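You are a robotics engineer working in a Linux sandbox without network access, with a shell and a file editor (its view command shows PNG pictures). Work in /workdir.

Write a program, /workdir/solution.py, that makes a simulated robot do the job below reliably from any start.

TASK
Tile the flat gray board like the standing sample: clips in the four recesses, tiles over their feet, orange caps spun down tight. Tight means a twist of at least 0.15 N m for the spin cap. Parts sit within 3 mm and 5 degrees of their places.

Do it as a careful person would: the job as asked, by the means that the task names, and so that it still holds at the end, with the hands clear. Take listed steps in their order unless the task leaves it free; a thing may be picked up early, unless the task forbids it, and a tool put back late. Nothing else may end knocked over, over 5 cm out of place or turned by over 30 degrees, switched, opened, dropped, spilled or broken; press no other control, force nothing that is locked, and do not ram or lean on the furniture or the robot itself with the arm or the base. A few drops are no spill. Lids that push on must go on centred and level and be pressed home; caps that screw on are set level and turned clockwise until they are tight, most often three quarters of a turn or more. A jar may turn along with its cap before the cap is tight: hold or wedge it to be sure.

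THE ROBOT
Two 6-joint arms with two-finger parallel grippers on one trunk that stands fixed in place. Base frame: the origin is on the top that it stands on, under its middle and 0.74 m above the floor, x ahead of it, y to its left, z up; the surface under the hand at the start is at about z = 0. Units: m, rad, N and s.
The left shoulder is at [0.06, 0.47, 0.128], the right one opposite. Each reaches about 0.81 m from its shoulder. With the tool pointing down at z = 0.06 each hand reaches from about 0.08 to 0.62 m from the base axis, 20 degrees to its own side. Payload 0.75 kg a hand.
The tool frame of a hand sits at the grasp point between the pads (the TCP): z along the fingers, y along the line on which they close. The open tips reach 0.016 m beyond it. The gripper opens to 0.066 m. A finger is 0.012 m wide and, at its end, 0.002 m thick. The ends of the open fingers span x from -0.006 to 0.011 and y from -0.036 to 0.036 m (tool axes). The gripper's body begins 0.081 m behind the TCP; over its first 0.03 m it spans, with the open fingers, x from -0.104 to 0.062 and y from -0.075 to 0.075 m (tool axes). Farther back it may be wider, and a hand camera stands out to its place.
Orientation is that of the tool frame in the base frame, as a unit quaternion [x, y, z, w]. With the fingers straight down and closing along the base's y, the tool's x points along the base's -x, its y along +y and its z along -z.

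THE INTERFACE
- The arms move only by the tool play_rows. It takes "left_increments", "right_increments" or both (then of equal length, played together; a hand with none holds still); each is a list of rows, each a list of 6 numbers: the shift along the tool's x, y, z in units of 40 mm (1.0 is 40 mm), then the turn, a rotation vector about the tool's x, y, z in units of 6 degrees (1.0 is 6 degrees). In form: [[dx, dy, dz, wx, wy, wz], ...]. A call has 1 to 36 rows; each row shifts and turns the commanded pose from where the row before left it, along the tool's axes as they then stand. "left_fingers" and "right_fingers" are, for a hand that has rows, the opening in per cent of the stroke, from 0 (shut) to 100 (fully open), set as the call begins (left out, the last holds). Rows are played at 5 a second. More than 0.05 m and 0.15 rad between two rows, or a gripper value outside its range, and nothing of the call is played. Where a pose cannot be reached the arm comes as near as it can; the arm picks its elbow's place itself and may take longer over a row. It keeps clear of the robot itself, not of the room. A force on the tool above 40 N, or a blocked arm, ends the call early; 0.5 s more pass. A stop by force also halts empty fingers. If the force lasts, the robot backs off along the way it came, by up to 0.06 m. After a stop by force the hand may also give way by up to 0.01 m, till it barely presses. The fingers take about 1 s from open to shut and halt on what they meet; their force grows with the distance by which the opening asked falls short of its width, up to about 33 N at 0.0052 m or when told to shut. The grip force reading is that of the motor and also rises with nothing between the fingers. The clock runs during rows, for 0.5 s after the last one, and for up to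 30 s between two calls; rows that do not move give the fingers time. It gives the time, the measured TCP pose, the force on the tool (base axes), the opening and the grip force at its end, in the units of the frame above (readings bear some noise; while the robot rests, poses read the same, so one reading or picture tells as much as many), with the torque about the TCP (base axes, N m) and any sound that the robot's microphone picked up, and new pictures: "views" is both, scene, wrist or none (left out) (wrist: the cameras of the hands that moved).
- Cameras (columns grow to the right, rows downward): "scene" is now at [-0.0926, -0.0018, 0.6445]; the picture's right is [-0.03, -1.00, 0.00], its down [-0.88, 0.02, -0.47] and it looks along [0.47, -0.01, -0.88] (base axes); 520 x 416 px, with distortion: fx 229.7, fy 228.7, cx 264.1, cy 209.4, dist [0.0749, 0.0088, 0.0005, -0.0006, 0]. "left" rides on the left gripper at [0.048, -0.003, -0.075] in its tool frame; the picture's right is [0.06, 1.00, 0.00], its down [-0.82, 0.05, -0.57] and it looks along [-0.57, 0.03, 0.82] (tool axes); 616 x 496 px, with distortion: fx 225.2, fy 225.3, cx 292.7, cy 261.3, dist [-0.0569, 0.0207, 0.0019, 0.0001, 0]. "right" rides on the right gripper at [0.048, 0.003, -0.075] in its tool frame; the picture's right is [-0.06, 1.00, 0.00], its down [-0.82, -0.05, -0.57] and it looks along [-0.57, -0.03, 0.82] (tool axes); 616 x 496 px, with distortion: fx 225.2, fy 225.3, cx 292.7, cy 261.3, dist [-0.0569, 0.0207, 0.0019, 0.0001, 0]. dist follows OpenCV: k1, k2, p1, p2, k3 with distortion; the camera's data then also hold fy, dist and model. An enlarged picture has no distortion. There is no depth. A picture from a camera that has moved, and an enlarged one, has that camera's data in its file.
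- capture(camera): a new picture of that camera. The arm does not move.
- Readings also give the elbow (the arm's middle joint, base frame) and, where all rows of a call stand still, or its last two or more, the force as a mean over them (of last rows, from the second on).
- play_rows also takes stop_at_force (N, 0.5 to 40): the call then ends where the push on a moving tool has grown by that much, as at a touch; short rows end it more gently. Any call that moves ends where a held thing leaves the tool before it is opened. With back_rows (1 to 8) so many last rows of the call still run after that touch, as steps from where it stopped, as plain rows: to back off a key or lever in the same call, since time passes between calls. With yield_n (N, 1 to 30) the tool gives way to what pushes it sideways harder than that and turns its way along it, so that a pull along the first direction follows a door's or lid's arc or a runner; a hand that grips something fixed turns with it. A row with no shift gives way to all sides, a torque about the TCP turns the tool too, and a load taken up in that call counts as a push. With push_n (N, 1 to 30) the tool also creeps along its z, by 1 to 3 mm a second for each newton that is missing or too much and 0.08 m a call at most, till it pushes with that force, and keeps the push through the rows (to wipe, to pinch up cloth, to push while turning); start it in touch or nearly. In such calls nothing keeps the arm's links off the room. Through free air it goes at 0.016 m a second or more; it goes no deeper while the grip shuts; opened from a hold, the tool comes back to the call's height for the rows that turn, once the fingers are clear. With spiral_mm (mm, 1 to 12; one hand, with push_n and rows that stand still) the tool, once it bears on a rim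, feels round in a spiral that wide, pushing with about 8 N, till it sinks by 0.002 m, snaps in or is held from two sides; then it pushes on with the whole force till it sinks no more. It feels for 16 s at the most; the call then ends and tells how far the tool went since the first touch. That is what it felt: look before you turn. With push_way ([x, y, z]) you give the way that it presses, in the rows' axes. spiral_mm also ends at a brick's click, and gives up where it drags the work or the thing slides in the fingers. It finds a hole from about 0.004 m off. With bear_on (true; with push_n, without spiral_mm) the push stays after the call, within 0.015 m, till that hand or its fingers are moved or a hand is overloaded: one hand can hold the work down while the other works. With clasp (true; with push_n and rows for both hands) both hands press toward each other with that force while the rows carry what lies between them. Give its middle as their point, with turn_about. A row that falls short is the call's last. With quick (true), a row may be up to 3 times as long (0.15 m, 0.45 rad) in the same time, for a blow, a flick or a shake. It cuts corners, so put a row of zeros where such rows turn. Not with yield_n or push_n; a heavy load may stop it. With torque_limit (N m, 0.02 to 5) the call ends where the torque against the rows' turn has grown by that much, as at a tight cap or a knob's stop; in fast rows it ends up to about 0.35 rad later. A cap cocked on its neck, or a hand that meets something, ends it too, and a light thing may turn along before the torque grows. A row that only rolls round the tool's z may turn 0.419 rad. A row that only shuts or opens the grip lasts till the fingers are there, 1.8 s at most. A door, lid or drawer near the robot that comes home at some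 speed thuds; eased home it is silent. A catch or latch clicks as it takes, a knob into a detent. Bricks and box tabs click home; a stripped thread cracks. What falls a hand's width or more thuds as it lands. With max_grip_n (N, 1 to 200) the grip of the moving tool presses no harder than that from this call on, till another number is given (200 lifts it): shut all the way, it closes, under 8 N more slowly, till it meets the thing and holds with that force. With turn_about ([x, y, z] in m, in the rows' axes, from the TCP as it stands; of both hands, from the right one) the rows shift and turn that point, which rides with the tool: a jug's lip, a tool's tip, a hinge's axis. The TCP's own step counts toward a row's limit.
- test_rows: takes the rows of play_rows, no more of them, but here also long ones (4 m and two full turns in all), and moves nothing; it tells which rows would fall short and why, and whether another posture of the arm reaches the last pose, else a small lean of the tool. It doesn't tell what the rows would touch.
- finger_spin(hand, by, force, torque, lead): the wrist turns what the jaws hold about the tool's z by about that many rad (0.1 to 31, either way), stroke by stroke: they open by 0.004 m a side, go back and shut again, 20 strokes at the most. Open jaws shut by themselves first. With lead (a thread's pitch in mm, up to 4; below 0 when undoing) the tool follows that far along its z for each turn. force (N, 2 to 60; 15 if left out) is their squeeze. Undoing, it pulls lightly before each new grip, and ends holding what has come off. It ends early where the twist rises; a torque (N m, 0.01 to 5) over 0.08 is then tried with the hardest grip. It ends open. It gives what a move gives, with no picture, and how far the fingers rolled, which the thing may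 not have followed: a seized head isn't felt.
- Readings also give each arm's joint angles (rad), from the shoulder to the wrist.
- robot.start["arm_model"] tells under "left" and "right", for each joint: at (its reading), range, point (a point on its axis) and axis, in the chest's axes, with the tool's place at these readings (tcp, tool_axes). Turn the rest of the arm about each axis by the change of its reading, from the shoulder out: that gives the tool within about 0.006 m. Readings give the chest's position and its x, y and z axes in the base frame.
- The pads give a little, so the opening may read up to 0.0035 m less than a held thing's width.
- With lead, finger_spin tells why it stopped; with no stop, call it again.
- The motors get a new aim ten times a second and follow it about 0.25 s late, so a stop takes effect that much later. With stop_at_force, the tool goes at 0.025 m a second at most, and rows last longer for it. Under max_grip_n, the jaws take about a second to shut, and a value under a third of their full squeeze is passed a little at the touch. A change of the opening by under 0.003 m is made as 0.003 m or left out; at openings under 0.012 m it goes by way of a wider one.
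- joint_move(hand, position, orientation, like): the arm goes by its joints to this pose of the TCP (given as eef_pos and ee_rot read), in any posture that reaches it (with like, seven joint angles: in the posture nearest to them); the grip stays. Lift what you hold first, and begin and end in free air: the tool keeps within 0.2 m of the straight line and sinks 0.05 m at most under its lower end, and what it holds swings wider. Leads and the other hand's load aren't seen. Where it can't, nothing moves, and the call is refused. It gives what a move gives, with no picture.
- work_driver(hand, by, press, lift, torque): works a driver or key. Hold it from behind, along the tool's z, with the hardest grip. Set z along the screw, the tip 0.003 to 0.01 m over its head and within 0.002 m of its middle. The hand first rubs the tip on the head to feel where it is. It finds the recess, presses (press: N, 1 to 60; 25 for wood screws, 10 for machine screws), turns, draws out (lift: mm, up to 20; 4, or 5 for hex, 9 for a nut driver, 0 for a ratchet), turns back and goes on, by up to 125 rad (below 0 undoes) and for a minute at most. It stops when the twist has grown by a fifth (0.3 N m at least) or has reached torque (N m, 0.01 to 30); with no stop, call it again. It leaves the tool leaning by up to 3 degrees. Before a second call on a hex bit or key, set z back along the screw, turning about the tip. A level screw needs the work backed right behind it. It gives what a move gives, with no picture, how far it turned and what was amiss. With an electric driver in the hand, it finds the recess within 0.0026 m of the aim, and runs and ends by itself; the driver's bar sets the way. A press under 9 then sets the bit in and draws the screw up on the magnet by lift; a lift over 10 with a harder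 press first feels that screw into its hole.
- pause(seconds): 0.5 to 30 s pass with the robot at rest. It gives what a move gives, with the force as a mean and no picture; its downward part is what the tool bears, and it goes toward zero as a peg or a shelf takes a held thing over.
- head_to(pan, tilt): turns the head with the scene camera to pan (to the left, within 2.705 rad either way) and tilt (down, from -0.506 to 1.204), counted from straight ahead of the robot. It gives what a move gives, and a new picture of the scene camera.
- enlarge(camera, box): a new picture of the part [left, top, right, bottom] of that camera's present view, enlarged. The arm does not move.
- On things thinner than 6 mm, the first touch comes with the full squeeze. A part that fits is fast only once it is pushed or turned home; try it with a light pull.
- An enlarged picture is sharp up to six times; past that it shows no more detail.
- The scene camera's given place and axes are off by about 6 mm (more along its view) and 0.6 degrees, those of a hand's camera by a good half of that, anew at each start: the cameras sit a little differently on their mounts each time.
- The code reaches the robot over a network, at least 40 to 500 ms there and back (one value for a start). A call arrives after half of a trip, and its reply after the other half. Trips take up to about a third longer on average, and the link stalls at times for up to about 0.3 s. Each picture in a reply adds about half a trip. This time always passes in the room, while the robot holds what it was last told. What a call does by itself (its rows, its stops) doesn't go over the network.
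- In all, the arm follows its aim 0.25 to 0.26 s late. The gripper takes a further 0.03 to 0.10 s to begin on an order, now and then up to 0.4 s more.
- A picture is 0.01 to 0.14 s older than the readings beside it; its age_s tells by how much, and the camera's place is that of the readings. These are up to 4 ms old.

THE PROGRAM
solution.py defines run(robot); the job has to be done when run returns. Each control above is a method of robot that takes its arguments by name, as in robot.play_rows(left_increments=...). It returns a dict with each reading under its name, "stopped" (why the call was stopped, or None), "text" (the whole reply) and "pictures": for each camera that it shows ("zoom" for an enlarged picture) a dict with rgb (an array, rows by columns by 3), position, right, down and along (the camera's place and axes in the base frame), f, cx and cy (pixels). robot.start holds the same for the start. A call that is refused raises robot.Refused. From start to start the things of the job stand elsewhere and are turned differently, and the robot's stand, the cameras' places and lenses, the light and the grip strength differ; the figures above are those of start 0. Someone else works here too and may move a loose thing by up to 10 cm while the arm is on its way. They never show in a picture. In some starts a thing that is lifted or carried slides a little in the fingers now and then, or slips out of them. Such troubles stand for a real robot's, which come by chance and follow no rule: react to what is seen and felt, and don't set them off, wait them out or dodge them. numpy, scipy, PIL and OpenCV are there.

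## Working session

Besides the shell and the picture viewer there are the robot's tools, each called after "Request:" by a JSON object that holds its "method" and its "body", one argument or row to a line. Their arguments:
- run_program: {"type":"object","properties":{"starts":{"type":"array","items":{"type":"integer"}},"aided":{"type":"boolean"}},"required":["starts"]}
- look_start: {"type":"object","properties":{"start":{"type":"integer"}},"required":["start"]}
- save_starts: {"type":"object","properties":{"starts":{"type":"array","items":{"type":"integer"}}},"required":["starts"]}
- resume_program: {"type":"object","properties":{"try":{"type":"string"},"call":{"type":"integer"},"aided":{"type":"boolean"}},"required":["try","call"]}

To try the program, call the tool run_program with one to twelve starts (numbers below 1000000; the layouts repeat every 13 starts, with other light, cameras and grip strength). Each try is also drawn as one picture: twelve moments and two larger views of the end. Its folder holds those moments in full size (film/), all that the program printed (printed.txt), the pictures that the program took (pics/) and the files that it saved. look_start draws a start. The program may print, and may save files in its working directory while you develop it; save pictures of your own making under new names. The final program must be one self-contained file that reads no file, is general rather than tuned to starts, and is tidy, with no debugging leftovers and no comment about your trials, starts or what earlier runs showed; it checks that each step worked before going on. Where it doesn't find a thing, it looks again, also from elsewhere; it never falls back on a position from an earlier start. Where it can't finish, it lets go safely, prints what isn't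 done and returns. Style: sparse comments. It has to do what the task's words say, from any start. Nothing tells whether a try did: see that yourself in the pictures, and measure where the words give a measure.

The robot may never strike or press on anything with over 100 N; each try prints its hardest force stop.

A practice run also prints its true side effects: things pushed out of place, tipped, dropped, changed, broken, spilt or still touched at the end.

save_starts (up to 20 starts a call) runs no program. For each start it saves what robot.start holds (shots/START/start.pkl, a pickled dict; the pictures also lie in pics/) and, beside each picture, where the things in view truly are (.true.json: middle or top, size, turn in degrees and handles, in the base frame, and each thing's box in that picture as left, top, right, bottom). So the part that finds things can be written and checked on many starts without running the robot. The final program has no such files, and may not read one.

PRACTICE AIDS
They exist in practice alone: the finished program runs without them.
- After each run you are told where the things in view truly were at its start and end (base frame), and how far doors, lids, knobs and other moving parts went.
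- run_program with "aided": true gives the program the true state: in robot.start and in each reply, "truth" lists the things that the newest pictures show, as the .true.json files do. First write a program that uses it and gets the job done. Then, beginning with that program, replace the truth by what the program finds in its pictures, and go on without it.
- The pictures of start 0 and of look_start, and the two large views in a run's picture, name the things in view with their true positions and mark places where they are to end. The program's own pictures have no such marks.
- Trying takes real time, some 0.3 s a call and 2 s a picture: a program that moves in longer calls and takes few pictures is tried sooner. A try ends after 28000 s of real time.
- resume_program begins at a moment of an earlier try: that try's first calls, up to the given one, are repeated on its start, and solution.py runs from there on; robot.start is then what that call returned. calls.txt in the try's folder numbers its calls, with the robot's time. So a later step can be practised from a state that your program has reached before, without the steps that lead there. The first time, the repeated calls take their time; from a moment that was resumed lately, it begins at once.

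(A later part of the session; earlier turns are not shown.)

```bash
cd /workdir && cat dev/p3.py dev/p4.py
```

```text
# ---------------------------------------------------------------- keeping clear

TIP = shift(3 * MM, 0, 16 * MM)
OPEN = 66 * MM


def block(T, x, y, z, radius=0.0):
    """An obstacle: a box with these bounds in the frame T, grown sideways by a radius."""
    bounds = np.array([x, y, z], float)
    return inv(T @ pose(p=bounds.mean(1))), np.ptp(bounds, axis=1) / 2, radius, apply(T, box(*bounds.ravel()))[:, 2].max()


def blocks_of(kind, T):
    if kind == 'cap':
        return [block(T, (0, 0), (0, 0), (0, 5 * MM), 18 * MM), block(T, (0, 0), (0, 0), (0, CAP_H), 14 * MM)]
    return [block(T, *zip(s.min(0), s.max(0))) for s in solids(kind)]


def stacked(blocks, above=-1.0):
    return [np.array(column) for column in zip(*(b for b in blocks if b[3] > above))]


def clearance(blocks, P):
    frames, half, radius, _ = blocks
    Q = abs(P @ frames[:, :3, :3].transpose(0, 2, 1) + frames[:, None, :3, 3]) - half[:, None]
    Q = np.maximum(Q, 0)
    return np.hypot(np.maximum(np.hypot(Q[..., 0], Q[..., 1]) - radius[:, None], 0), Q[..., 2]).min()


def lattice(low, high, step):
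    """Points on the faces of a box."""
    axes = [np.linspace(a, b, int(np.ceil(abs(b - a) / step)) + 1) for a, b in zip(low, high)]
    P = np.array(list(itertools.product(*axes)))
    return P[(np.isclose(P, low) | np.isclose(P, high)).any(1)]


FINGER = np.vstack([lattice((-2 - 0.42 * h, 0, 16 - h), (9 + 0.15 * h, 2 + 0.62 * h, 16 - h), 5 + h / 6)
                    for h in (0, 4, 8, 13, 19, 26, 34, 44, 58)]) * MM
BODY = np.vstack([lattice((-104, -75, -131), (62, 75, -81), 26), box(30, 62, -22, 22, -60, -60),
                  ring(50, -170, 8), ring(50, -220, 8)]) * MM


def finger_points(width):
    P = FINGER + [0, width / 2, 0]
    return np.vstack([P, P * [1, -1, 1]])


def part_points(kind):
    if kind == 'cap':
        return np.vstack(solids(kind) + [ring(9 * MM, 0, 8)])
    return np.vstack([lattice(s.min(0), s.max(0), 10 * MM) for s in solids(kind)])


def body_clear(blocks, tool):
    P = apply(tool, BODY)
    return min(clearance(blocks, P), P[:, 2].min()) > 12 * MM


def hand_clear(blocks, tool, width, margin):
    return clearance(blocks, apply(tool, finger_points(width))) > margin and body_clear(blocks, tool)


# ---------------------------------------------------------------- the arms

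UPPER_ARM, FOREARM, HAND, ELBOW_SET = np.hypot(0.0595, 0.3), 0.3, 0.1997, np.arctan2(0.0595, 0.3)
LOWEST = np.array([-2.9, -1.7, ELBOW_SET + 0.36, -2.9, 0.25, -2.85])
HIGHEST = np.array([2.9, 1.15, 2.56, 2.9, 2.1, 2.85])
FRICTION = np.array([0.002, 0.011, 0.007, 0.002, 0.003, 0.002])
SLACK = np.array([0.001, 0.008, 0.004, 0.002, 0.002, 0.002])
EASE = np.array([0.003, 0.0015, 0.012, 0.015, 0.015, 0.05])


def forward(q):
    """The tool's pose in the shoulder's frame at these joint angles."""
    return (pose(rz(q[0]) @ ry(q[1])) @ pose(ry(q[2]), (0.0595, 0, 0.3))
            @ pose(rz(q[3]) @ ry(q[4]) @ rz(q[5]), (0, 0, FOREARM)) @ shift(z=HAND))


def joints(T):
    x, y, z = T[:3, 3] - HAND * T[:3, 2]
    bend = np.arccos(np.clip((x * x + y * y + z * z - UPPER_ARM ** 2 - FOREARM ** 2) / (2 * UPPER_ARM * FOREARM), -1, 1))
    swing = np.arctan2(y, x)
    lift = np.arctan2(np.hypot(x, y), z) - np.arctan2(FOREARM * np.sin(bend), UPPER_ARM + FOREARM * np.cos(bend))
    M = (rz(swing) @ ry(lift + bend)).T @ T[:3, :3]
    return np.array([swing, lift - ELBOW_SET, bend + ELBOW_SET, np.arctan2(M[1, 2], M[0, 2]),
                     np.arccos(np.clip(M[2, 2], -1, 1)), np.arctan2(M[2, 1], -M[2, 0])])


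def between(A, B, step, turn=0.12):
    """Poses on the straight way from A to B, without A."""
    v = rotvec(A[:3, :3].T @ B[:3, :3])
    count = int(max(1, np.ceil(np.linalg.norm(B[:3, 3] - A[:3, 3]) / step), np.ceil(np.linalg.norm(v) / turn)))
    return [pose(A[:3, :3] @ rot(v * k), A[:3, 3] + (B[:3, 3] - A[:3, 3]) * k) for k in np.arange(1, count + 1) / count]


def hand_at(x, y, z, yaw, lean=0.0):
    """The tool's pose with its fingertips at a point, leaning about the line on which they close."""
    return flat(x, y, z + 6 * MM * abs(np.sin(lean)), yaw) @ DOWN @ pose(ry(lean)) @ inv(TIP)


class Arm:
    """One arm, with a model that turns what its motors read into true poses in the board's frame."""

    SPREAD = np.repeat([8 * MM, 0.015, 0.025, 0.06, 1.5 * MM, 0.007], 3)

    def __init__(self, robot, hand):
        self.robot, self.hand = robot, hand
        self.mounting = shift(0.06, 0.47 * SIDE[hand], 0.128)
        self.shoulder = self.mounting
        self.errors, self.sightings = np.zeros(18), []
        self.gains, self.held, self.opening, self.shunned = 1.0, None, OPEN, []
        self.note(robot.start)
        self.aim, self.sag, self.adrift = self.q, np.zeros(6), False
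        self.lens = View(robot.start['pictures'][hand])
        self.mount = inv(self.mounting @ forward(self.q)) @ self.lens.T

    def note(self, reply):
        R = Rotation.from_quat(reply[self.hand + '_ee_rot']).as_matrix()
        self.q = joints(inv(self.mounting) @ pose(R, reply[self.hand + '_eef_pos']))
        self.width, self.force = reply[self.hand + '_gripper_width'], np.array(reply[self.hand + '_ft_force'])
        self.reply = reply

    def ask(self, control, **arguments):
        try:
            self.note(control(**arguments))
        except self.robot.Refused as refusal:
            raise Trouble(f'the robot refused a move: {refusal}') from None
        return self.reply

    def model(self, q, errors):
        return self.shoulder @ nudge(errors[:6]) @ forward(q + errors[6:12]) @ nudge(errors[12:])

    @property
    def tool(self):
        return self.model(self.q, self.errors)

    def joints_for(self, T):
        e = self.errors
        return joints(inv(self.shoulder @ nudge(e[:6])) @ T @ inv(nudge(e[12:]))) - e[6:12]

    def reaches(self, T, spare=0.0):
        q = self.joints_for(T)
        return (q > LOWEST + spare).all() and (q < HIGHEST - spare).all()

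    def learn(self, fit):
        """Refits the model, given where the board appeared to be in a view taken with this hand."""
        self.sightings.append((self.q, inv(fit.T) @ self.tool))

        def residuals(x):
            errors = x * self.SPREAD
            return np.concatenate([x] + [unnudge(inv(seen) @ self.model(q, errors)) / np.repeat([0.3 * MM, 0.1 * DEG], 3)
                                         for q, seen in self.sightings])
        self.errors = least_squares(residuals, self.errors / self.SPREAD).x * self.SPREAD

    def play(self, aims, turn=0.145, **options):
        """Sends the motors through these joint angles; tells whether a stop that was asked for ended it."""
        poses = [forward(self.aim)]
        for q in aims:
            poses += between(poses[-1], forward(q), 45 * MM, turn)
        rows = [(unnudge(inv(A) @ B) / np.repeat([40 * MM, 6 * DEG], 3)).tolist() for A, B in zip(poses, poses[1:])]
        for first in range(0, len(rows), 36):
            reply = self.ask(self.robot.play_rows, **options, **{self.hand + '_increments': rows[first:first + 36],
                                                                 self.hand + '_fingers': 100 * self.opening / OPEN})
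            if reply['stopped'] or 'out of reach' in reply['text']:
                self.aim, self.adrift = self.q, True
                if 'torque_limit' in options and 'torque' in (reply['stopped'] or ''):
                    return True
                raise Trouble(reply['stopped'] or f'a place is out of the {self.hand} arm\'s reach')
        self.aim = aims[-1]
        if not self.touching:
            self.sag = np.clip(self.sag, self.aim - self.q - FRICTION, self.aim - self.q + FRICTION)
        return False

    def anchor(self):
        """After a stop the motors' aim is known only roughly; in free air this sets it anew."""
        if self.adrift:
            self.aim, T = self.q, self.mounting @ forward(self.q)
            self.sag, self.adrift = np.zeros(6), False
            with contextlib.suppress(Trouble):
                self.ask(self.robot.joint_move, hand=self.hand, position=T[:3, 3].tolist(),
                         orientation=Rotation.from_matrix(T[:3, :3]).as_quat().tolist())

    @property
    def touching(self):
        return self.force[2] > 4.5

    def led(self, lead, step):
        """The lead that the soft joints need to make this step, given the one that they have."""
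        return np.clip(lead + step, np.minimum(self.sag - FRICTION, lead), np.maximum(self.sag + FRICTION, lead))

    def follow(self, poses):
        lead, aims = self.aim - self.q, []
        for before, goal in itertools.pairwise([self.q] + [self.joints_for(T) for T in poses]):
            if abs(goal - before).max() > 1 or goal[2] < ELBOW_SET + 0.1:
                raise Trouble(f'the {self.hand} arm cannot go that way')
            lead = self.led(lead, 3 * (goal - before))
            aims.append(goal + lead)
        self.play(aims)

    def glide(self, T, step=15 * MM, within=np.inf):
        for _ in range(3):
            self.follow(between(self.tool, T, step))
            if np.linalg.norm(self.miss(T)[0]) < within:
                break

    def miss(self, T, point=TIP[:3, 3]):
        """How far a point of the tool is from where the pose T would have it, and by what turn."""
        return apply(self.tool, point) - apply(T, point), rotvec(self.tool[:3, :3] @ T[:3, :3].T)

    def trim(self, move, turn, point):
        """Takes out a small miss, mostly with the light joints, since the shoulder sticks."""
        weights = 1 / np.r_[0.3 * MM, 0.3 * MM, 0.6 * MM, 0.8 * DEG, 0.8 * DEG, 0.15 * DEG]
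        J = np.column_stack([np.concatenate(self.miss(self.model(self.q - d, self.errors), point))
                             for d in np.eye(6) * 1e-4]) / 1e-4 * weights[:, None]
        step = -np.linalg.solve(J.T @ J + np.diag(EASE ** -2), J.T @ (np.r_[move, turn] * weights))
        step = np.clip(step, -0.03, 0.03) * (abs(step) > 0.0015)
        lead = self.aim - self.q
        if not step[1] and not self.touching:
            lead[1] = self.sag[1]
        self.play([self.q + lead + step + np.sign(step) * SLACK * (step * (lead - self.sag) < 0)])

    def settle(self, T, near, high, point=TIP[:3, 3], tries=7):
        """Trims the pose till a point of the tool is near enough, sideways and in height."""
        limits = np.r_[np.broadcast_to(near, 2), high]
        for left in range(tries, -1, -1):
            move, turn = self.miss(T, point)
            good = (abs(move) < limits).all() and (abs(turn) < np.array([1.2, 1.2, 0.5]) * DEG).all()
            if good or not left:
                return good
            if abs(move[2]) > high + 3 * MM or abs(turn[:2]).max() > 1.5 * DEG:
                self.glide(T, 8 * MM)
            else:
                self.trim(move * (abs(move) > limits * [0.5, 0.5, 1]), turn, point)

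    def sink(self, T, point, tries=6):
        """Goes straight down to a pose or till it touches; gives the height that was left."""
        for left in range(tries, -1, -1):
            move, turn = self.miss(T, point)
            if move[2] < 0.6 * MM or self.touching or not left:
                return move[2]
            if move[2] > 3.5 * MM and left > tries - 3:
                self.glide(up(T, min(move[2] / 5, 2 * MM)), 6 * MM)
            else:
                self.trim(move * (abs(move) > 0.4 * MM), turn, point)

    def fingers(self, opening, **options):
        self.opening = opening
        self.play([self.aim] * 2, **options)

    def view(self, around=None):
        """A picture from the hand's camera; enlarged to hold the points `around`, if given."""
        if around is None:
            self.play([self.aim], views='wrist')
            picture = self.reply['pictures'][self.hand]
        else:
            picture = enlarged(self.robot, self.hand, self.lens.moved(self.tool @ self.mount), around, 130)
        view = View(picture, self.gains).moved(self.tool @ self.mount)
        return view.without([apply(self.tool, s) for s in finger_solids(self.width)], int(view.f[0] / 75))


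def enlarged(robot, camera, wide, P, least):
    uv = wide.project(P)
    size = np.minimum(wide.size * max((np.ptp(uv, axis=0) / wide.size).max(), least / wide.size[0]), wide.size)
    corner = np.clip((uv.min(0) + uv.max(0) - size) / 2, 0, wide.size - size)
    return robot.enlarge(camera=camera, box=np.r_[corner, corner + size].astype(int).tolist())['pictures']['zoom']


def route(arm, goal, blocks):
    """Poses that take the hand to the goal, swinging round the shoulder; None if no way is clear."""
    def polar(T):
        T = inv(arm.shoulder) @ T
        x, y, z = T[:3, 3] - HAND * T[:3, 2]
        swing, yaw = np.arctan2(y, x), yaw_of(T)
        return np.r_[swing, np.hypot(x, y), z, wrap(yaw - swing), rotvec(DOWN[:3, :3] @ rz(-yaw) @ T[:3, :3])]

    def placed(c):
        R = rz(c[0] + c[3]) @ DOWN[:3, :3] @ rot(c[4:])
        return arm.shoulder @ pose(R, (c[1] * np.cos(c[0]), c[1] * np.sin(c[0]), c[2])) @ shift(z=HAND)

    def leg(a, b):
        d = b - a
        count = int(np.ceil(max(np.linalg.norm([d[0] * max(a[1], b[1]), d[1], d[2]]) / 0.026,
                                (abs(d[0] + d[3]) + np.linalg.norm(d[4:])) / 0.125, 1e-6)))
        return [placed(a + d * k / count) for k in range(1, count + 1)]
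    points = np.vstack([finger_points(arm.opening), BODY] + ([arm.held.points()] if arm.held else []))
    first, last = polar(arm.tool), polar(goal)
    margin = min(12 * MM, *(0.7 * clearance(blocks, apply(T, points)) for T in (arm.tool, goal)))
    ways = [[first, last]]
    for rise, limits in itertools.product((0, 0.04, 0.1), ((0, 0.6), (0, 0.5), (0.28, 0.43), (0.3, 0.36), (0.25, 0.28))):
        top = max(first[2], last[2]) + rise
        via = [np.r_[c[0], min(np.clip(c[1], *limits), np.sqrt(0.585 ** 2 - top ** 2)), top, c[3:]] for c in (first, last)]
        ways += [[first, via[0], via[1], last], [first, via[0], np.r_[via[0][:3], via[1][3:]], via[1], last],
                 [first, via[0], np.r_[via[1][:3], via[0][3:]], via[1], last]]
    for way in ways:
        poses = [T for a, b in itertools.pairwise(way) for T in leg(a, b)]
        if all(clearance(blocks, apply(T, points)) > margin and arm.reaches(T, -0.1) for T in poses):
            return poses
    return None


# ---------------------------------------------------------------- the workplace

CARRY, TILE_TOP = 72 * MM, BOARD_TOP + TILE_H
BOARD = box(-0.115, 0.115, -0.14, 0.14, 0.002, BOARD_TOP)
BARE = lattice((-0.1, -0.045, BOARD_TOP), (0.1, 0.045, BOARD_TOP), 7 * MM)
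SAMPLE = shift(0.2625, 0, 0.1194) @ pose(ry(-60 * DEG))
STAND = np.vstack([apply(SAMPLE, box(-0.11, 0.25, -0.15, 0.15, 0, 0)), box(0.205, 0.36, -0.15, 0.15, 0, 0.025)])


class Part:
    def __init__(self, kind, T):
        self.kind, self.T = kind, T
        self.done, self.in_hand = None, None

    def points(self):
        return apply(self.in_hand, part_points(self.kind))

    def hulls(self):
        return [apply(self.T, s) for s in solids(self.kind)]

    @property
    def tipped(self):
        return tilt_of(self.T) > 45 * DEG

    @property
    def on_board(self):
        return (abs(apply(self.T, part_points(self.kind))[:, :2]) < (0.105, 0.125)).all(1).any()


def surroundings(kind, T):
    P = corners(kind)
    return apply(T, box(*np.column_stack([P.min(0) - 0.012, P.max(0) + 0.012]).ravel()))


class Workplace:
    """Both arms, the cameras and what is known about the things on the bench."""

    def __init__(self, robot):
        self.robot, self.parts = robot, []
        self.arms = [Arm(robot, hand) for hand in SIDE]
        self.base, self.scene_fix, self.gains = np.eye(4), np.eye(4), 1.0
        self.fixtures, self.bench, self.picture, self.wanted = [], None, None, set()

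    def robot_blocks(self):
        shoulders = [arm.shoulder @ shift(*arm.errors[:2]) for arm in self.arms]
        trunk = self.base @ shift(*np.mean([arm.errors[:2] for arm in self.arms], 0))
        return [block(trunk, (0, 0), (0, 0), (0, 0.03), 0.054),
                *(block(trunk, (-0.1, -0.2 * z), (0, 0), (z, z + 0.05), 0.03) for z in np.arange(0, 0.4, 0.05)),
                *(block(T, (-0.1, 0), (0, 0), (-0.13, -0.108), 0.108) for T in shoulders),
                *(block(T, (0, 0), (0, 0), (-0.13, 0.04), 0.07) for T in shoulders)]

    def blocks(self, but=None, above=-1.0):
        loose = [b for p in self.parts if p.in_hand is None and p is not but for b in blocks_of(p.kind, p.T)]
        return stacked(self.robot_blocks() + self.fixtures + loose, above)

    def travel(self, arm, goal):
        for other in self.arms:
            if other is not arm:
                self.park(other)
        self.drive(arm, goal)

    def drive(self, arm, goal):
        arm.anchor()
        poses = route(arm, goal, self.blocks())
        if poses is None:
            raise Trouble(f'no clear way for the {arm.hand} hand')
        arm.follow(poses + poses[-1:])

    def park(self, arm):
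        goal = arm.shoulder @ flat(0, 0, 0, 0.15 * SIDE[arm.hand]) @ shift(0.25, 0, 0.09) @ DOWN
        if apart(arm.tool, goal) > 0.04:
            self.drive(arm, goal)

    def turn_head(self, pan):
        self.picture = self.robot.head_to(pan=pan, tilt=1.05)['pictures']['scene']
        return self.scene_view(self.picture)

    def scene_view(self, picture):
        view = View(picture, self.gains)
        view.T = self.scene_fix @ view.T
        return view

    def scene_zoom(self, P):
        return self.scene_view(enlarged(self.robot, 'scene', self.scene_view(self.picture), P, 90))

    def locate_board(self):
        """Finds the board, and from here on keeps every place in its frame."""
        for arm in sorted(self.arms, key=lambda a: -a.tool[2, 3]):
            self.park(arm)
        for pan in (0, 0.4, -0.4):
            wide = self.turn_head(pan)
            fit = find_board(wide, Plan(0.05, 0.6, -0.45, 0.45), 28)
            if fit and fit.share > 0.6:
                break
        else:
            raise Trouble('the board is not to be seen')
        close = self.scene_zoom(apply(fit.T, box(-0.12, 0.12, -0.14, 0.14, 0, 0.02)))
        level = flat(*fit.T[:2, 3], 0, yaw_of(fit.T))
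        fit = Fit([close], rim_marks, fit.T, doubt(15, (1, 1, 10)), (3, 2))
        fit = Fit([close], board_marks, pose(level[:3, :3], fit.T[:3, 3]), doubt((30, 30, 10), (0.5, 0.5, 5)), (3, 2, 1.5))
        self.scene_fix = inv(fit.T)
        self.gains = self.balance(self.scene_view(self.picture))
        self.adopt(inv(flat(*fit.T[:2, 3], 0, yaw_of(fit.T))))

    def adopt(self, base):
        self.base = base
        for arm in self.arms:
            arm.shoulder = self.base @ arm.mounting
        here, (x, y) = np.eye(4), base[:2, 3]
        self.bench = Plan(x - 0.12, x + 0.78, y - 0.76, y + 0.76, 2.5 * MM)
        self.fixtures = [
            block(here, (-0.115, 0.115), (-0.14, 0.14), (0, BOARD_TOP)),
            *(block(here, (-0.115, 0.115), (0.122 * s, 0.14 * s), (0, RAIL_TOP)) for s in (1, -1)),
            *(block(shift(0.103 * r, 0.132 * s), (0, 0), (0, 0), (0, 0.025), 0.006) for r in (1, -1) for s in (1, -1)),
            block(here, (0.195, 0.37), (-0.155, 0.155), (0, 0.03)),
            block(SAMPLE, (-0.115, 0.23), (-0.15, 0.15), (-0.12, 0.002)),
            *(block(SAMPLE, (x, x), (y, y), (0, 0.031), 0.015) for x, y in RECESSES)]

    @staticmethod
    def balance(view):
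        colour = np.median(view.colour_at(BARE), 0)
        return BOARD_COLOUR / colour * colour.mean() / BOARD_COLOUR.mean()

    def read_sample(self, x, y):
        """The kind of tile that the sample has at a place; the outer rows are long tiles."""
        view = self.scene_view(self.picture)
        colour, board = (np.median(view.colour_at(P), 0) for P in (
            apply(SAMPLE, lattice((x - 0.01, y - 0.04, 0), (x + 0.01, y + 0.04, 0), 5 * MM)), BARE))
        hue = cv2.cvtColor(colour[None, None] / 255, cv2.COLOR_RGB2HSV)[0, 0, 0]
        LOG('sample', x, y, colour, board, hue)
        if x:
            return 'white' if colour.mean() > 0.9 * board.mean() else 'grey'
        return min(('red', 'yellow', 'green'), key=lambda kind: abs(wrap(hue - TINTS[kind][0], 360)))

    def head_views(self):
        for arm in self.arms:
            self.park(arm)
        wide, corner = self.scene_view(self.picture), self.base[:2, 3]
        region = lattice((corner[0] - 0.02, corner[1] - 0.68, 0), (corner[0] + 0.72, corner[1] + 0.64, 0), 0.04)
        uv, size = np.clip(wide.project(region), 0, wide.size), wide.size / 3.2
        starts = [np.linspace(a, b - s, int(np.ceil((b - a - s) / (0.9 * s))) + 1)
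                  for a, b, s in zip(uv.min(0), uv.max(0), size)]
        boxes = [np.r_[c, c + size].astype(int).tolist() for c in np.array(list(itertools.product(*starts)))]
        return [self.scene_view(self.robot.enlarge(camera='scene', box=b)['pictures']['zoom']) for b in boxes]

    def hand_views(self, arm):
        views = []
        for swing, radius in itertools.product((0.3, -0.3, -0.85, -1.4), (0.25, 0.45)):
            goal = arm.shoulder @ flat(0, 0, 0, swing * SIDE[arm.hand]) @ shift(radius, 0, 0.06) @ DOWN
            if arm.reaches(goal, 0.1) and hand_clear(self.blocks(), goal, OPEN, 20 * MM):
                self.travel(arm, goal)
                views.append(arm.view())
        return views

    def look_over(self, spot):
        """Brings a hand's camera to face a spot from up to three sides, and yields the arm at each."""
        def lookouts(arm):
            toward, blocks = np.arctan2(*(spot - arm.shoulder)[1::-1, 3]), self.blocks()
            sides = (next((T for back, lean in itertools.product((0.05, 0, 0.1, 0.15), (0, -15, 15, -30))
                           for T in [flat(*spot[:2, 3], 0, toward + turn * DEG) @ hand_at(-back, 0, 0.115, 0, lean * DEG)]
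                           if arm.reaches(T, 0.1) and hand_clear(blocks, T, OPEN, 15 * MM)), None)
                     for turn in (-65, 0, 65, 120, -120, 30, -30))
            return arm, [T for T in sides if T is not None][:3]
        arm, goals = max(map(lookouts, sorted(self.arms, key=lambda a: apart(a.shoulder, spot))), key=lambda l: len(l[1]))
        arm.opening = OPEN
        for goal in goals:
            self.travel(arm, goal)
            yield arm

    def lacks(self, kind):
        return sum(p.kind == kind for p in self.parts) < STOCK[kind]

    def unexplained(self, views, kind):
        """The views without the sample, the known parts of this kind and what stands in front of a tile."""
        known = [p for p in self.parts if p.kind == kind or (kind in TILE_LENGTH and p.kind not in TILE_LENGTH)]
        return [view.without([STAND] + [hull for p in known for hull in p.hulls()]) for view in views]

    def search(self, views):
        """Notes the parts, not known yet, that these views show upright on the bench."""
        for kind in filter(self.lacks, STOCK):
            known = [p.T for p in self.parts if p.kind == kind]
            for T in find_parts([view.without([BOARD]) for view in self.unexplained(views, kind)], kind, self.bench):
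                if self.lacks(kind) and not Part(kind, T).on_board and not any(same_spot(kind, S, T) for S in known):
                    self.parts.append(Part(kind, T))
                    LOG('found', kind, T[:3, 3] * 1000, round(yaw_of(T) / DEG))

    def hunt(self, views):
        """Takes a close look wherever these views show the colour of a part that is missing."""
        for kind in filter(self.lacks, sorted(self.wanted)):
            size = TILE_LENGTH.get(kind, 0.04) / 2 + 0.045
            seen = traces(self.unexplained(views, kind), kind, self.bench, 0.02)
            for spot in self.bench.peaks(*seen, 0.2 if kind in TILE_LENGTH else 0.1, size / 2, 5):
                if self.lacks(kind):
                    LOG('trace', kind, spot[:2, 3] * 1000)
                    x, y = spot[:2, 3]
                    region = (x - size, x + size, y - size, y + size)
                    close = self.unexplained([arm.view(box(*region, 0, 0.04)) for arm in self.look_over(spot)], kind)
                    KEEP(close, kind, region)
                    T = find_fallen(close, kind, Plan(*region)) if close else None
                    if T is not None and all(apart(p.T, T) > 12 * MM for p in self.parts if p.kind == kind):
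                        self.parts.append(Part(kind, T))
                        TRUTH(self, None, kind, T)
        self.search(views)

    def find_missing(self):
        if any(map(self.lacks, self.wanted)):
            self.hunt(self.head_views())

    def calibrate(self, arm):
        """Learns where the arm's camera sits and how its readings err, from views of its fingers and the board."""
        fit = Fit([arm.lens.moved(arm.mount)], finger_marks(self.robot.start[arm.hand + '_gripper_width']), np.eye(4),
                  doubt(3, 0.4, arm.mount[:3, 3]), (9, 7, 5, 3, 2, 1, 1))
        arm.mount = inv(fit.T) @ arm.mount
        toward = np.arctan2(*-arm.shoulder[1::-1, 3])
        for back, aside, height, turn, lean in ((0.08, 0, 0.12, 0, 0), (0.06, 0.07, 0.09, -55, 0), (0.06, -0.07, 0.09, 55, 0),
                                                (0.15, 0, 0.08, 0, 12), (0.03, -0.04, 0.09, 125, 0),
                                                (0.03, 0.04, 0.09, -125, 0), (0.07, 0, 0.075, 0, -8)):
            poses = (flat(0, 0, height, toward) @ flat(-back - more, aside, 0, turn * DEG) @ DOWN @ pose(ry(-lean * DEG))
                     for more in np.arange(0, 0.15, 0.02))
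            goal = next((T for T in poses if arm.reaches(T, 0.12) and hand_clear(self.blocks(), T, OPEN, 15 * MM)), None)
            if goal is None:
                continue
            self.travel(arm, goal)
            view = arm.view()
            fit = Fit([view], rim_marks, np.eye(4), doubt(4, 1), (8, 6, 4, 2))
            if not arm.sightings or fit.share < 0.85:
                fit = find_board(view, Plan(-0.16, 0.16, -0.18, 0.18, 3 * MM), 12, (-8, -4, 0, 4, 8)) or fit
            fit = Fit([view], board_marks, fit.T, doubt(5, 2), (2, 1.5, 1, 1))
            LOG(arm.hand, 'board', unnudge(fit.T) * U, round(fit.share, 2), fit.count)
            if fit.share > 0.85 and fit.count > 300:
                arm.learn(fit)
                if len(arm.sightings) == 1:
                    arm.gains = self.balance(view.moved(arm.tool @ arm.mount))
        if len(arm.sightings) < 4:
            raise Trouble(f'the {arm.hand} camera did not make out the board')

    def sight(self, arm, part, prior, reaches, marks=None, tries=()):
        """Fits a part, lying or held, in a close picture, if need be from other first guesses; None if it is not there."""
        T = part.T if part.in_hand is None else arm.tool @ part.in_hand
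        marks = marks or marks_of(part.kind, not part.tipped)
        others = [hull for p in self.parts if p is not part and p.in_hand is None
                  and p.kind not in TILE_LENGTH and T[2, 3] < p.T[2, 3] + 0.02 for hull in p.hulls()]
        view = arm.view(surroundings(part.kind, T))
        view = view.without(others + [BOARD] * bool(T[2, 3] < 5 * MM and tilt_of(T) < 3 * DEG))
        fit = Fit([view], marks, T, prior, reaches)
        if fit.share < 0.8:
            fit = max([fit] + [Fit([view], marks, T @ other, prior, reaches) for other in tries], key=lambda f: f.count * f.share)
        colour, seen = overlap(view, part.kind, fit.T)
        LOG('sight', part.kind, part.in_hand is not None, unnudge(inv(T) @ fit.T) * U, 'share %.2f n %d colour %.2f seen %.2f' % (fit.share, fit.count, colour, seen), view=view, fit=fit)
        return fit if fit.share > 0.6 and fit.count > 15 and (colour > 0.3 or part.kind in TILE_LENGTH) else None
```

```bash
cd /workdir && cat dev/p5.py
```

```text
# ---------------------------------------------------------------- taking hold

PEEK, SLANT = 32 * MM, 35 * DEG
LEANS = (0, 7, -7, 14, -14, 22, -22, 32, -32)
Grip = collections.namedtuple('Grip', 'T opening cost final')


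def lowest(kind, T):
    return corners(kind, T)[:, 2].min()


def hover(kind, place, hand):
    """The tool's pose that has a part at carrying height over a place; higher for a tile that may droop."""
    return up(place @ hand, max(CARRY - lowest(kind, place), 15 * MM) + (kind in TILE_LENGTH) * abs((hand @ TIP)[1, 3]) / 3)


def grips_of(kind):
    """Ways to hold a part, in its frame; `final` ones can also fit it to the board."""
    if kind == 'clip':
        holds = [(0, 22, yaw, gap, (yaw % 180 == 0) * 3 + (gap < 30), yaw % 180 != 0)
                 for yaw in (90, -90, 0, 180) for gap in (40, 22)]
    elif kind == 'cap':
        holds = [(0, 10, yaw, gap, gap < 45, True) for yaw in range(0, 360, 30) for gap in (50, 38)]
    else:
        holds = [(2 * k / TILE_LENGTH[kind], 2.5, yaw, 66, 2.5 * k * k, abs(k) < 2)
                 for yaw in (90, -90) for k in (0, 1, -1, 2, -2)]
    centred = shift(TIP[0, 3] * (kind == 'cap'))
    return [Grip(hand_at(0, y * MM, z * MM, yaw * DEG, lean * DEG) @ centred, gap * MM, cost + abs(lean) / 6,
                 final and abs(lean) < 30) for y, z, yaw, gap, cost, final in holds for lean in LEANS]


def righting_grips(kind, T):
    """Grips across a part that has tipped over, with the hand leaning toward its top end."""
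    middle, heading = apply(T, (0, 0, 17 * MM)), np.arctan2(T[1, 2], T[0, 2])
    sides = range(0, 360, 45) if tilt_of(T) > 150 * DEG else (0, 15, -15)
    depth, gaps = (7, (50, 42)) if kind == 'cap' else (4, (30, 20))
    return [Grip(inv(T) @ flat(*middle, heading + side * DEG) @ pose(ry(lean * DEG)) @ hand_at(0, 0, -depth * MM, yaw),
                 gap * MM, (SLANT / DEG - lean) / 3 + abs(side) / 5 * (len(sides) == 3) + (gap < gaps[0]), False)
            for side in sides for lean in (35, 28, 20, 10, 0) for yaw in (0, np.pi) for gap in gaps]


def at_rest(kind, hand):
    """A held part on level ground, as nearly upright as the hand can lean."""
    back = -hand[:3, 2]
    axis = np.cross(back, (0, 0, 1))
    T = pose(rot(axis / (np.linalg.norm(axis) + 1e-9) * max(np.arccos(np.clip(back[2], -1, 1)) - SLANT, 0)))
    return up(T, -lowest(kind, T))


def turns(kind, T, step=180):
    return [T @ flat(0, 0, 0, a * DEG) for a in range(0, 360, 30 if kind == 'cap' else step)]


def effort(arm, kind, place, grip, blocks, peek):
    """How awkward it is to hold a part at a place by this grip; None where it cannot be done."""
    low, high = place @ grip.T, hover(kind, place, grip.T)
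    if not (arm.reaches(high) and arm.reaches(low) and (not peek or arm.reaches(drawn_back(high, peek)))):
        return None
    room = min(clearance(blocks, apply(T, finger_points(grip.opening))) for T in (low, up(low, 0.02)))
    if room < 2.5 * MM or not all(body_clear(blocks, T) for T in (low, high)):
        return None
    q = arm.joints_for(high)
    return grip.cost / 2 + 0.1 * q[5] ** 2 + 5 * max(0.75 - q[2], 0) + max(7 - room / MM, 0) / 2


def drawn_back(tool, distance):
    """The tool's pose moved level, away from its camera's side."""
    return shift(*-distance * tool[:2, 0] / np.linalg.norm(tool[:2, 0])) @ tool


class Planner(Workplace):
    """Chooses hands and grips, and spots where a part can change hands."""

    def holds_on(self, part):
        tipped = part.tipped and part.kind not in TILE_LENGTH
        return [(arm, grip) for arm in self.arms
                for grip in (righting_grips(part.kind, part.T) if tipped else grips_of(part.kind))]

    def options(self, part, places, among, peek=0.0):
        """The ways to hold a part at any of these places, easiest first: (cost, arm, grip, place)."""
        blocks = self.blocks(part, lowest(part.kind, places[0]) + 4 * MM)
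        near = [arm for arm in self.arms if apart(arm.shoulder, places[0]) < 0.75]
        found = [(effort(arm, part.kind, T, grip, blocks, peek), arm, grip, T) for arm, grip in among for T in places
                 if arm in near and not any(abs(T @ grip.T - failed).max() < 0.1 and apart(T @ grip.T, failed) < 6 * MM
                                            for failed in arm.shunned)]
        return sorted((f for f in found if f[0] is not None), key=lambda f: f[0])

    def spots(self, part):
        """Places where a part can be set down, on the bench or on what is built so far, and the room round them."""
        tiled = sum(p.kind in TILE_LENGTH for p in self.parts if p.done) == 4
        z, half_x = (TILE_TOP, 0.085) if tiled else (BOARD_TOP, 0.112)
        holes = [] if part.kind in TILE_LENGTH else [block(shift(x, y), (-0.019, 0.019), (-0.013, 0.013), (0, 0.017))
                                                      for x, y in RECESSES]
        levels = {h: [np.concatenate(c) for c in zip(self.blocks(part, h + MM), *([stacked(holes)] if holes else []))]
                  for h in (0.0, z)}
        points = part_points(part.kind)
        for x, y in itertools.product(np.arange(-0.26, 0.1, 0.02), np.arange(-0.36, 0.37, 0.02)):
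            height = z if abs(x) < 0.115 and abs(y) < 0.14 else 0.0
            for T in turns(part.kind, shift(x, y, height), 30)[:1 if part.kind == 'cap' else 6]:
                P = apply(T, points)
                if not height or (abs(P[:, 0]).max() < half_x and abs(P[:, 1]).max() < 0.118):
                    room = clearance(levels[height], P)
                    if room > 10 * MM:
                        yield T, room

    def direct(self, part, goal):
        """The easiest way to take a part to the goal in one grip: (cost, arm, grip, place), or None."""
        takes = self.options(part, [part.T], [h for h in self.holds_on(part) if h[1].final])
        taking = {id(grip): cost for cost, _, grip, _ in takes}
        puts = self.options(part, turns(part.kind, goal), [t[1:3] for t in takes], PEEK * (part.kind == 'cap'))
        return min(((cost + taking[id(grip)], arm, grip, T) for cost, arm, grip, T in puts), key=lambda p: p[0], default=None)

    def relay(self, part, goal):
        """The same for a move to a spot from which another grip leads to the goal."""
        holds = self.holds_on(part)
        takes = self.options(part, [part.T], holds)
        puts = self.options(part, turns(part.kind, goal), [h for h in holds if h[1].final], PEEK * (part.kind == 'cap'))
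        taking, putting = ({id(grip): cost for cost, _, grip, _ in ways[::-1]} for ways in (takes, puts))
        first, second = (list({id(way[2]): way[1:3] for way in ways}.values())[:8] for ways in (takes, puts))
        if not first or not second:
            return None
        spots = [(5 * (apart(T, part.T) + apart(T, goal)) + max(30 - room / MM, 0) / 15, T) for T, room in self.spots(part)
                 if all(min(apart(arm.shoulder, T) for arm, _ in hands) < 0.6 for hands in (first, second))]
        ways = []
        for detour, T in sorted(spots, key=lambda s: s[0]):
            laid = self.options(part, turns(part.kind, T), first)
            again = laid and self.options(part, turns(part.kind, T), second)
            if again:
                onward = detour + min(cost + putting[id(grip)] for cost, _, grip, _ in again)
                ways.append(min(((c + taking[id(g)] + onward, a, g, P) for c, a, g, P in laid), key=lambda w: w[0]))
                if len(ways) == 15:
                    break
        return min(ways, key=lambda w: w[0], default=None)

    def way_out(self, part):
        """For a tile that the fingers cannot get round: (cost, arm, fingertips on its top, a place with more room)."""
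        points = part_points(part.kind)
        blocks = self.blocks(part, lowest(part.kind, part.T) + 2 * MM)
        presses = [(arm, Grip(hand_at(0, 0, TILE_H, yaw * DEG, lean * DEG), 0, abs(lean) / 6, False))
                   for arm in self.arms for yaw in range(0, 360, 45) for lean in LEANS]
        presses = [way[1:3] for way in self.options(part, [part.T], presses)[:6]]
        holds, tight = self.holds_on(part), min(clearance(blocks, apply(part.T, points)), 3 * MM)
        for distance in (0.025, 0.05, 0.08):
            ways = []
            for x, y, _ in ring(distance, 0, 12):
                path = between(part.T, shift(x, y) @ part.T, 8 * MM)
                if all(clearance(blocks, apply(T, points)) >= tight for T in path):
                    pressed, takes = (self.options(part, path[-1:], among) for among in (presses, holds))
                    if pressed and takes:
                        ways.append((pressed[0][0] + takes[0][0], *pressed[0][1:]))
            if ways:
                return min(ways, key=lambda w: w[0])
        return None
```

```bash
cd /workdir && sed -n 1,260p dev/p6.py
```

```text
# ---------------------------------------------------------------- moving parts

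GRIP_WIDTH = {'clip': (0.4 * MM, 13 * MM), 'cap': (20 * MM, 31 * MM)}


class Handler(Planner):
    """Picks parts up and sets them down, checking each step."""

    def lose(self, part, how):
        self.parts.remove(part)
        raise Trouble(f'a {part.kind} part {how}')

    def holds(self, arm, part):
        low, high = GRIP_WIDTH.get(part.kind, (53 * MM, 60 * MM))
        return low < arm.width < high

    def approach(self, arm, part, grip):
        """Brings the open fingers to just above a part, looking where it is on the way down."""
        def look(move, turn, reaches):
            level = np.kron(np.eye(2), part.T[:3, :3])
            fit = self.sight(arm, part, level.T @ doubt(move, turn) @ level, reaches)
            part.T = (fit or self.lose(part, 'is no longer in its place')).T
        arm.opening = grip.opening or OPEN
        arm.shunned.append(part.T @ grip.T)
        self.travel(arm, hover(part.kind, part.T, grip.T))
        look((5, 5, 2), (0.5, 0.5, 8), (6, 4, 2.5, 1.5, 1, 1))
        top = corners(part.kind, part.T)[:, 2].max()
        arm.glide(up(part.T @ grip.T, min(top - (part.T @ grip.T @ TIP)[2, 3], 0.03) + 10 * MM))
        look((2, 2, 1), (0.5, 0.5, 2), (3, 2, 1.5, 1, 1))

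    def grasp(self, arm, part, grip):
        arm.glide(up(part.T @ grip.T, 2 * MM))
        arm.settle(part.T @ grip.T, 1.2 * MM, 1.5 * MM)
        ST(arm, part.T @ grip.T, 'grasp')
        arm.fingers(0)
        if not self.holds(arm, part):
            self.lose(part, 'got away from the fingers')
        part.in_hand, arm.held = inv(arm.tool) @ part.T, part
        part.in_hand[1, 3] = inv(grip.T)[1, 3]

    def pick(self, arm, part, grip):
        self.approach(arm, part, grip)
        self.grasp(arm, part, grip)
        arm.glide(hover(part.kind, part.T, grip.T), within=6 * MM)
        self.check_hold(arm)
        arm.shunned.pop()

    def check_hold(self, arm):
        """Measures anew how the part sits in the fingers."""
        part = arm.held
        turn = (2, 2, 0.1) if part.kind == 'cap' else (2.5, 0.4, 1)
        pads = inv(part.in_hand) @ TIP @ shift(z=-5 * MM)
        slips = [pads @ pose(ry(a * DEG), (0, 0, z * MM)) @ inv(pads) for a in (0, 7, -7, 15, -15, 25, -25) for z in (0, 5)]
        fit = self.holds(arm, part) and self.sight(arm, part, doubt(2, turn, pads[:3, 3]), (4, 2.5, 1.5, 1, 1), tries=slips)
        if not fit:
            raise Trouble(f'a {part.kind} part slipped')
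        part.in_hand = inv(arm.tool) @ fit.T

    def lengthwise(self, kind, T):
        """Refines a tile's place along its length by both its ends, as the head sees them."""
        view = self.scene_zoom(apply(T, box(-0.04, 0.04, -0.135, 0.135, 0, 0.01)))
        fit = Fit([view], end_marks(kind), T, doubt((0.01, 3, 0.01), 0.01), (4, 2.5, 1.5, 1.5))
        LOG('lengthwise', unnudge(inv(T) @ fit.T) * U, 'y %.2f' % (fit.T[1, 3] * 1000), 'share %.2f n %d' % (fit.share, fit.count), view=view, fit=fit)
        return fit.T if fit.count > 34 else T

    def carry(self, arm, place, height):
        """Takes the held part to this height over a place."""
        self.travel(arm, hover(arm.held.kind, place, inv(arm.held.in_hand)))
        arm.glide(up(place @ inv(arm.held.in_hand), height))
        self.check_hold(arm)

    def align(self, arm, place, near, high=3 * MM):
        in_hand = arm.held.in_hand
        arm.settle(place @ inv(in_hand), near, high, in_hand[:3, 3])
        ST(arm, place @ inv(in_hand), 'aligned', in_hand[:3, 3])
        if apart(arm.tool @ in_hand, place) > 3 * MM:
            raise Trouble(f'the {arm.hand} hand cannot line a part up')

    def sink(self, arm, place):
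        in_hand = arm.held.in_hand
        gap = arm.sink(place @ inv(in_hand), in_hand[:3, 3])
        ST(arm, place @ inv(in_hand), 'sunk', in_hand[:3, 3])
        return gap

    def release(self, arm, opening):
        part = arm.held
        part.T = arm.tool @ part.in_hand
        arm.fingers(opening)
        part.in_hand = arm.held = None
        arm.glide(up(arm.tool, CARRY - part.T[2, 3]), within=8 * MM)

    def set_down(self, arm, place, opening):
        part = arm.held
        self.travel(arm, hover(part.kind, place, inv(part.in_hand)))
        with contextlib.suppress(Trouble):
            self.check_hold(arm)
        arm.glide(up(place @ inv(part.in_hand), 12 * MM))
        self.sink(arm, place)
        self.release(arm, opening)
        part.T = lying(part.T, place[2, 3])

    def drag(self, arm, part, press, place):
        """Draws a part along by pressing the shut fingers on its top."""
        self.approach(arm, part, press)
        start = part.T @ press.T
        arm.fingers(0)
        arm.sink(up(start, -MM), TIP[:3, 3])
        ST(arm, start, 'on top')
        goal = shift(*(place - part.T)[:2, 3]) @ start
        lead = arm.aim - arm.joints_for(arm.tool)
        arm.play([lead + arm.joints_for(up(T, -7 * MM)) for T in [start] + between(start, goal, 4 * MM)])
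        ST(arm, goal, 'dragged')
        arm.glide(up(arm.tool, CARRY), within=8 * MM)
        self.parts.remove(part)

    def put_aside(self, arm):
        """Sets the held part down beside the board; one that was tipped over is left to drop onto its foot."""
        part = arm.held
        arm.glide(up(arm.tool, CARRY - lowest(part.kind, arm.tool @ part.in_hand)), within=8 * MM)
        grip = Grip(inv(part.in_hand), min(arm.width + 20 * MM, OPEN), 0, False)
        rest, tipped = at_rest(part.kind, grip.T), part.tipped
        spots = sorted((s for s in self.spots(part) if not s[0][2, 3]), key=lambda s: apart(s[0], arm.tool) - 8 * min(s[1], 0.04))
        ways = (way for T, _ in spots
                for way in self.options(part, [P @ rest for P in turns(part.kind, T)], [(arm, grip)]) if way[0] < 3)
        place = next((way[3] for way in ways), part.T)
        LOG('aside', part.kind, place[:3, 3] * 1000, 'tilt', round(tilt_of(place) / DEG))
        self.set_down(arm, place, grip.opening)
        if tipped or tilt_of(place) > 3 * DEG:
            self.parts.remove(part)

    def clear_away(self, parts):
        """Moves one of these parts onto the open bench, or draws a tile to where the fingers get round it."""
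        tiles = sorted((p for p in parts if p.kind in TILE_LENGTH), key=lambda p: -p.T[2, 3])
        for part in tiles or parts:
            for _, arm, grip, _ in self.options(part, [part.T], self.holds_on(part)):
                LOG('clear', part.kind, part.T[:3, 3] * 1000, 'tilt', round(tilt_of(part.T) / DEG), arm.hand, 'tool tilt', 180 - round(tilt_of(part.T @ grip.T) / DEG))
                self.pick(arm, part, grip)
                return self.put_aside(arm)
        for part in tiles:
            way = self.way_out(part)
            if way:
                LOG('drag', part.kind, part.T[:3, 3] * 1000, way[3][:3, 3] * 1000)
                return self.drag(way[1], part, *way[2:])
        raise Trouble(f'no hand can get at a {(tiles or parts)[0].kind} part')

    def loose(self, kind):
        """The parts of a kind that are still to be used; if none is known, the hands look over the bench too."""
        for arm in self.arms:
            if all(p.done for p in self.parts if p.kind == kind):
                self.hunt(self.hand_views(arm))
        parts = [p for p in self.parts if p.kind == kind and not p.done]
        if not parts:
            raise Trouble(f'a {kind} part is not to be found')
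        return parts

    def fetch(self, kind, goal):
        """Ends with a part of this kind in a hand that can fit it at the goal."""
        for hop in range(6):
            loose = sorted(self.loose(kind), key=lambda p: apart(p.T, goal))
            upright = [p for p in loose if not p.tipped]
            direct = sorted(((way, p) for p in upright for way in [self.direct(p, goal)] if way), key=lambda m: m[0][0])
            relays = ((way, p) for p in upright for way in [self.relay(p, goal)] if way)
            easy = [m for m in direct if m[0][0] < 6 or hop > 1]
            way, part = next(itertools.chain(easy, relays, direct), (None, None))
            if way is None:
                self.clear_away([p for p in loose if p.tipped] or loose)
                self.find_missing()
                continue
            _, arm, grip, place = way
            LOG('fetch', kind, part.T[:3, 3] * 1000, arm.hand, 'direct' if any(way is m[0] for m in direct) else 'relay', place[:3, 3] * 1000, 'lean %.0f' % (np.arcsin(grip.T[2, 0]) / DEG), 'y %.0f' % ((grip.T @ TIP)[1, 3] * 1000), 'cost %.1f' % way[0])
            self.pick(arm, part, grip)
            if any(way is m[0] for m in direct):
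                return arm, part, grip, place
            self.set_down(arm, place, grip.opening)
        raise Trouble(f'no {kind} part can be brought to its place')


# ---------------------------------------------------------------- the job

FLOOR = BOARD_TOP - RECESS_DEPTH
STEM_TOP, THREAD_START, PITCH, STROKE = FLOOR + CLIP_H, 38 * MM, 3 * MM, 5.0
TIGHT, SLIDE = 0.15, 1.8 * MM
Step = collections.namedtuple('Step', 'layer action kind x y')
SEARCH = np.array([(0, 0), (0, 0), (1, 0), (-1, 0), (0, 1), (0, -1), (0, 0)]) * 0.9 * MM


class Job(Handler):
    """The steps of the job, their order and what to do when one goes wrong."""

    def __init__(self, robot):
        super().__init__(robot)
        self.steps, self.faults = [], []

    def seat_clip(self, kind, x, y):
        arm, part, grip, place = self.fetch(kind, shift(x + 0.3 * MM * np.sign(x), y, FLOOR + 0.6 * MM))
        self.carry(arm, place, 10 * MM)
        for dx, dy in SEARCH:
            self.align(arm, shift(dx, dy, 6.5 * MM) @ place, 0.6 * MM)
            if self.sink(arm, shift(dx, dy) @ place) < 1.3 * MM:
                break
            self.check_hold(arm)
        self.release(arm, grip.opening)
        part.T = place
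        fit = self.sight(arm, part, doubt(2, (4, 4, 3)), (2.5, 1.5, 1, 1), seated_marks)
        TRUTH(self, arm, part.kind, fit.T if fit else place)
        part.T = (fit or self.lose(part, 'is not where it was put')).T
        if apart(part.T, place) > 2.5 * MM or part.T[2, 3] > FLOOR + 2 * MM or tilt_of(part.T) > 3 * DEG:
            raise Trouble('a clip did not sit down in its recess')
        part.T = lying(part.T, FLOOR)
        return part

    def lower_tile(self, arm, grip, place, middle):
        """Lays the held tile at a place, then slides it along its length till its middle is at y = middle."""
        part = arm.held
        self.align(arm, up(place, 10 * MM), 1.0 * MM)
        self.check_hold(arm)
        part.in_hand = inv(arm.tool) @ self.lengthwise(part.kind, arm.tool @ part.in_hand)
        TRUTH(self, arm, part.kind, arm.tool @ part.in_hand)
        self.align(arm, up(place, 9 * MM), 0.7 * MM)
        self.sink(arm, place)
        place = shift(y=middle - place[1, 3]) @ place
        for left in range(4, -1, -1):
            self.release(arm, OPEN)
            self.measure_tile(arm, part)
            if abs(part.T[1, 3] - middle) < (0.8 if left > 2 else 1.3) * MM and abs(wrap(yaw_of(part.T), np.pi)) < 2 * DEG:
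                return
            if left:
                arm.glide(up(part.T @ grip.T, 18 * MM))
                self.grasp(arm, part, grip)
                self.align(arm, place, (0.8 * MM, 0.35 * MM), 2 * MM)
        raise Trouble(f'a {part.kind} tile does not lie true')

    def measure_tile(self, arm, part):
        part.T = lying(part.T, BOARD_TOP)
        fit = self.sight(arm, part, doubt((2, 2, 0.3), (0.3, 0.3, 2)), (4, 2.5, 1.5, 1, 1))
        part.T = self.lengthwise(part.kind, lying((fit or self.lose(part, 'is not where it was put')).T, BOARD_TOP))
        TRUTH(self, arm, part.kind, part.T)

    def lay_half(self, kind, _, y):
        stems = [p.T[0, 3] for p in self.parts if p.kind == 'clip' and p.T[1, 3] * y > 0]
        arm, part, grip, place = self.fetch(kind, shift(np.mean(stems), y - 0.5 * MM * np.sign(y), BOARD_TOP))
        entry = STEM_TOP - BOARD_TOP
        self.carry(arm, place, entry + 8 * MM)
        for dx, _ in SEARCH[:4]:
            self.align(arm, shift(dx, 0, entry + 4.5 * MM) @ place, (0.6 * MM, 1.5 * MM))
            if self.sink(arm, shift(dx, 0, entry - 6 * MM) @ place) < 3 * MM:
                break
            self.check_hold(arm)
        else:
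            raise Trouble(f'the {kind} tile does not go between the stems')
        self.lower_tile(arm, grip, place, y)
        return part

    def lay_long(self, kind, x, _):
        side = np.sign(x)
        edge = max(side * p.T[0, 3] for p in self.parts if p.done and p.kind in TILE_LENGTH and abs(p.T[0, 3]) < 0.03)
        arm, part, grip, place = self.fetch(kind, shift(x + side * (edge + 11 * MM), 0, BOARD_TOP))
        self.carry(arm, place, 14 * MM)
```

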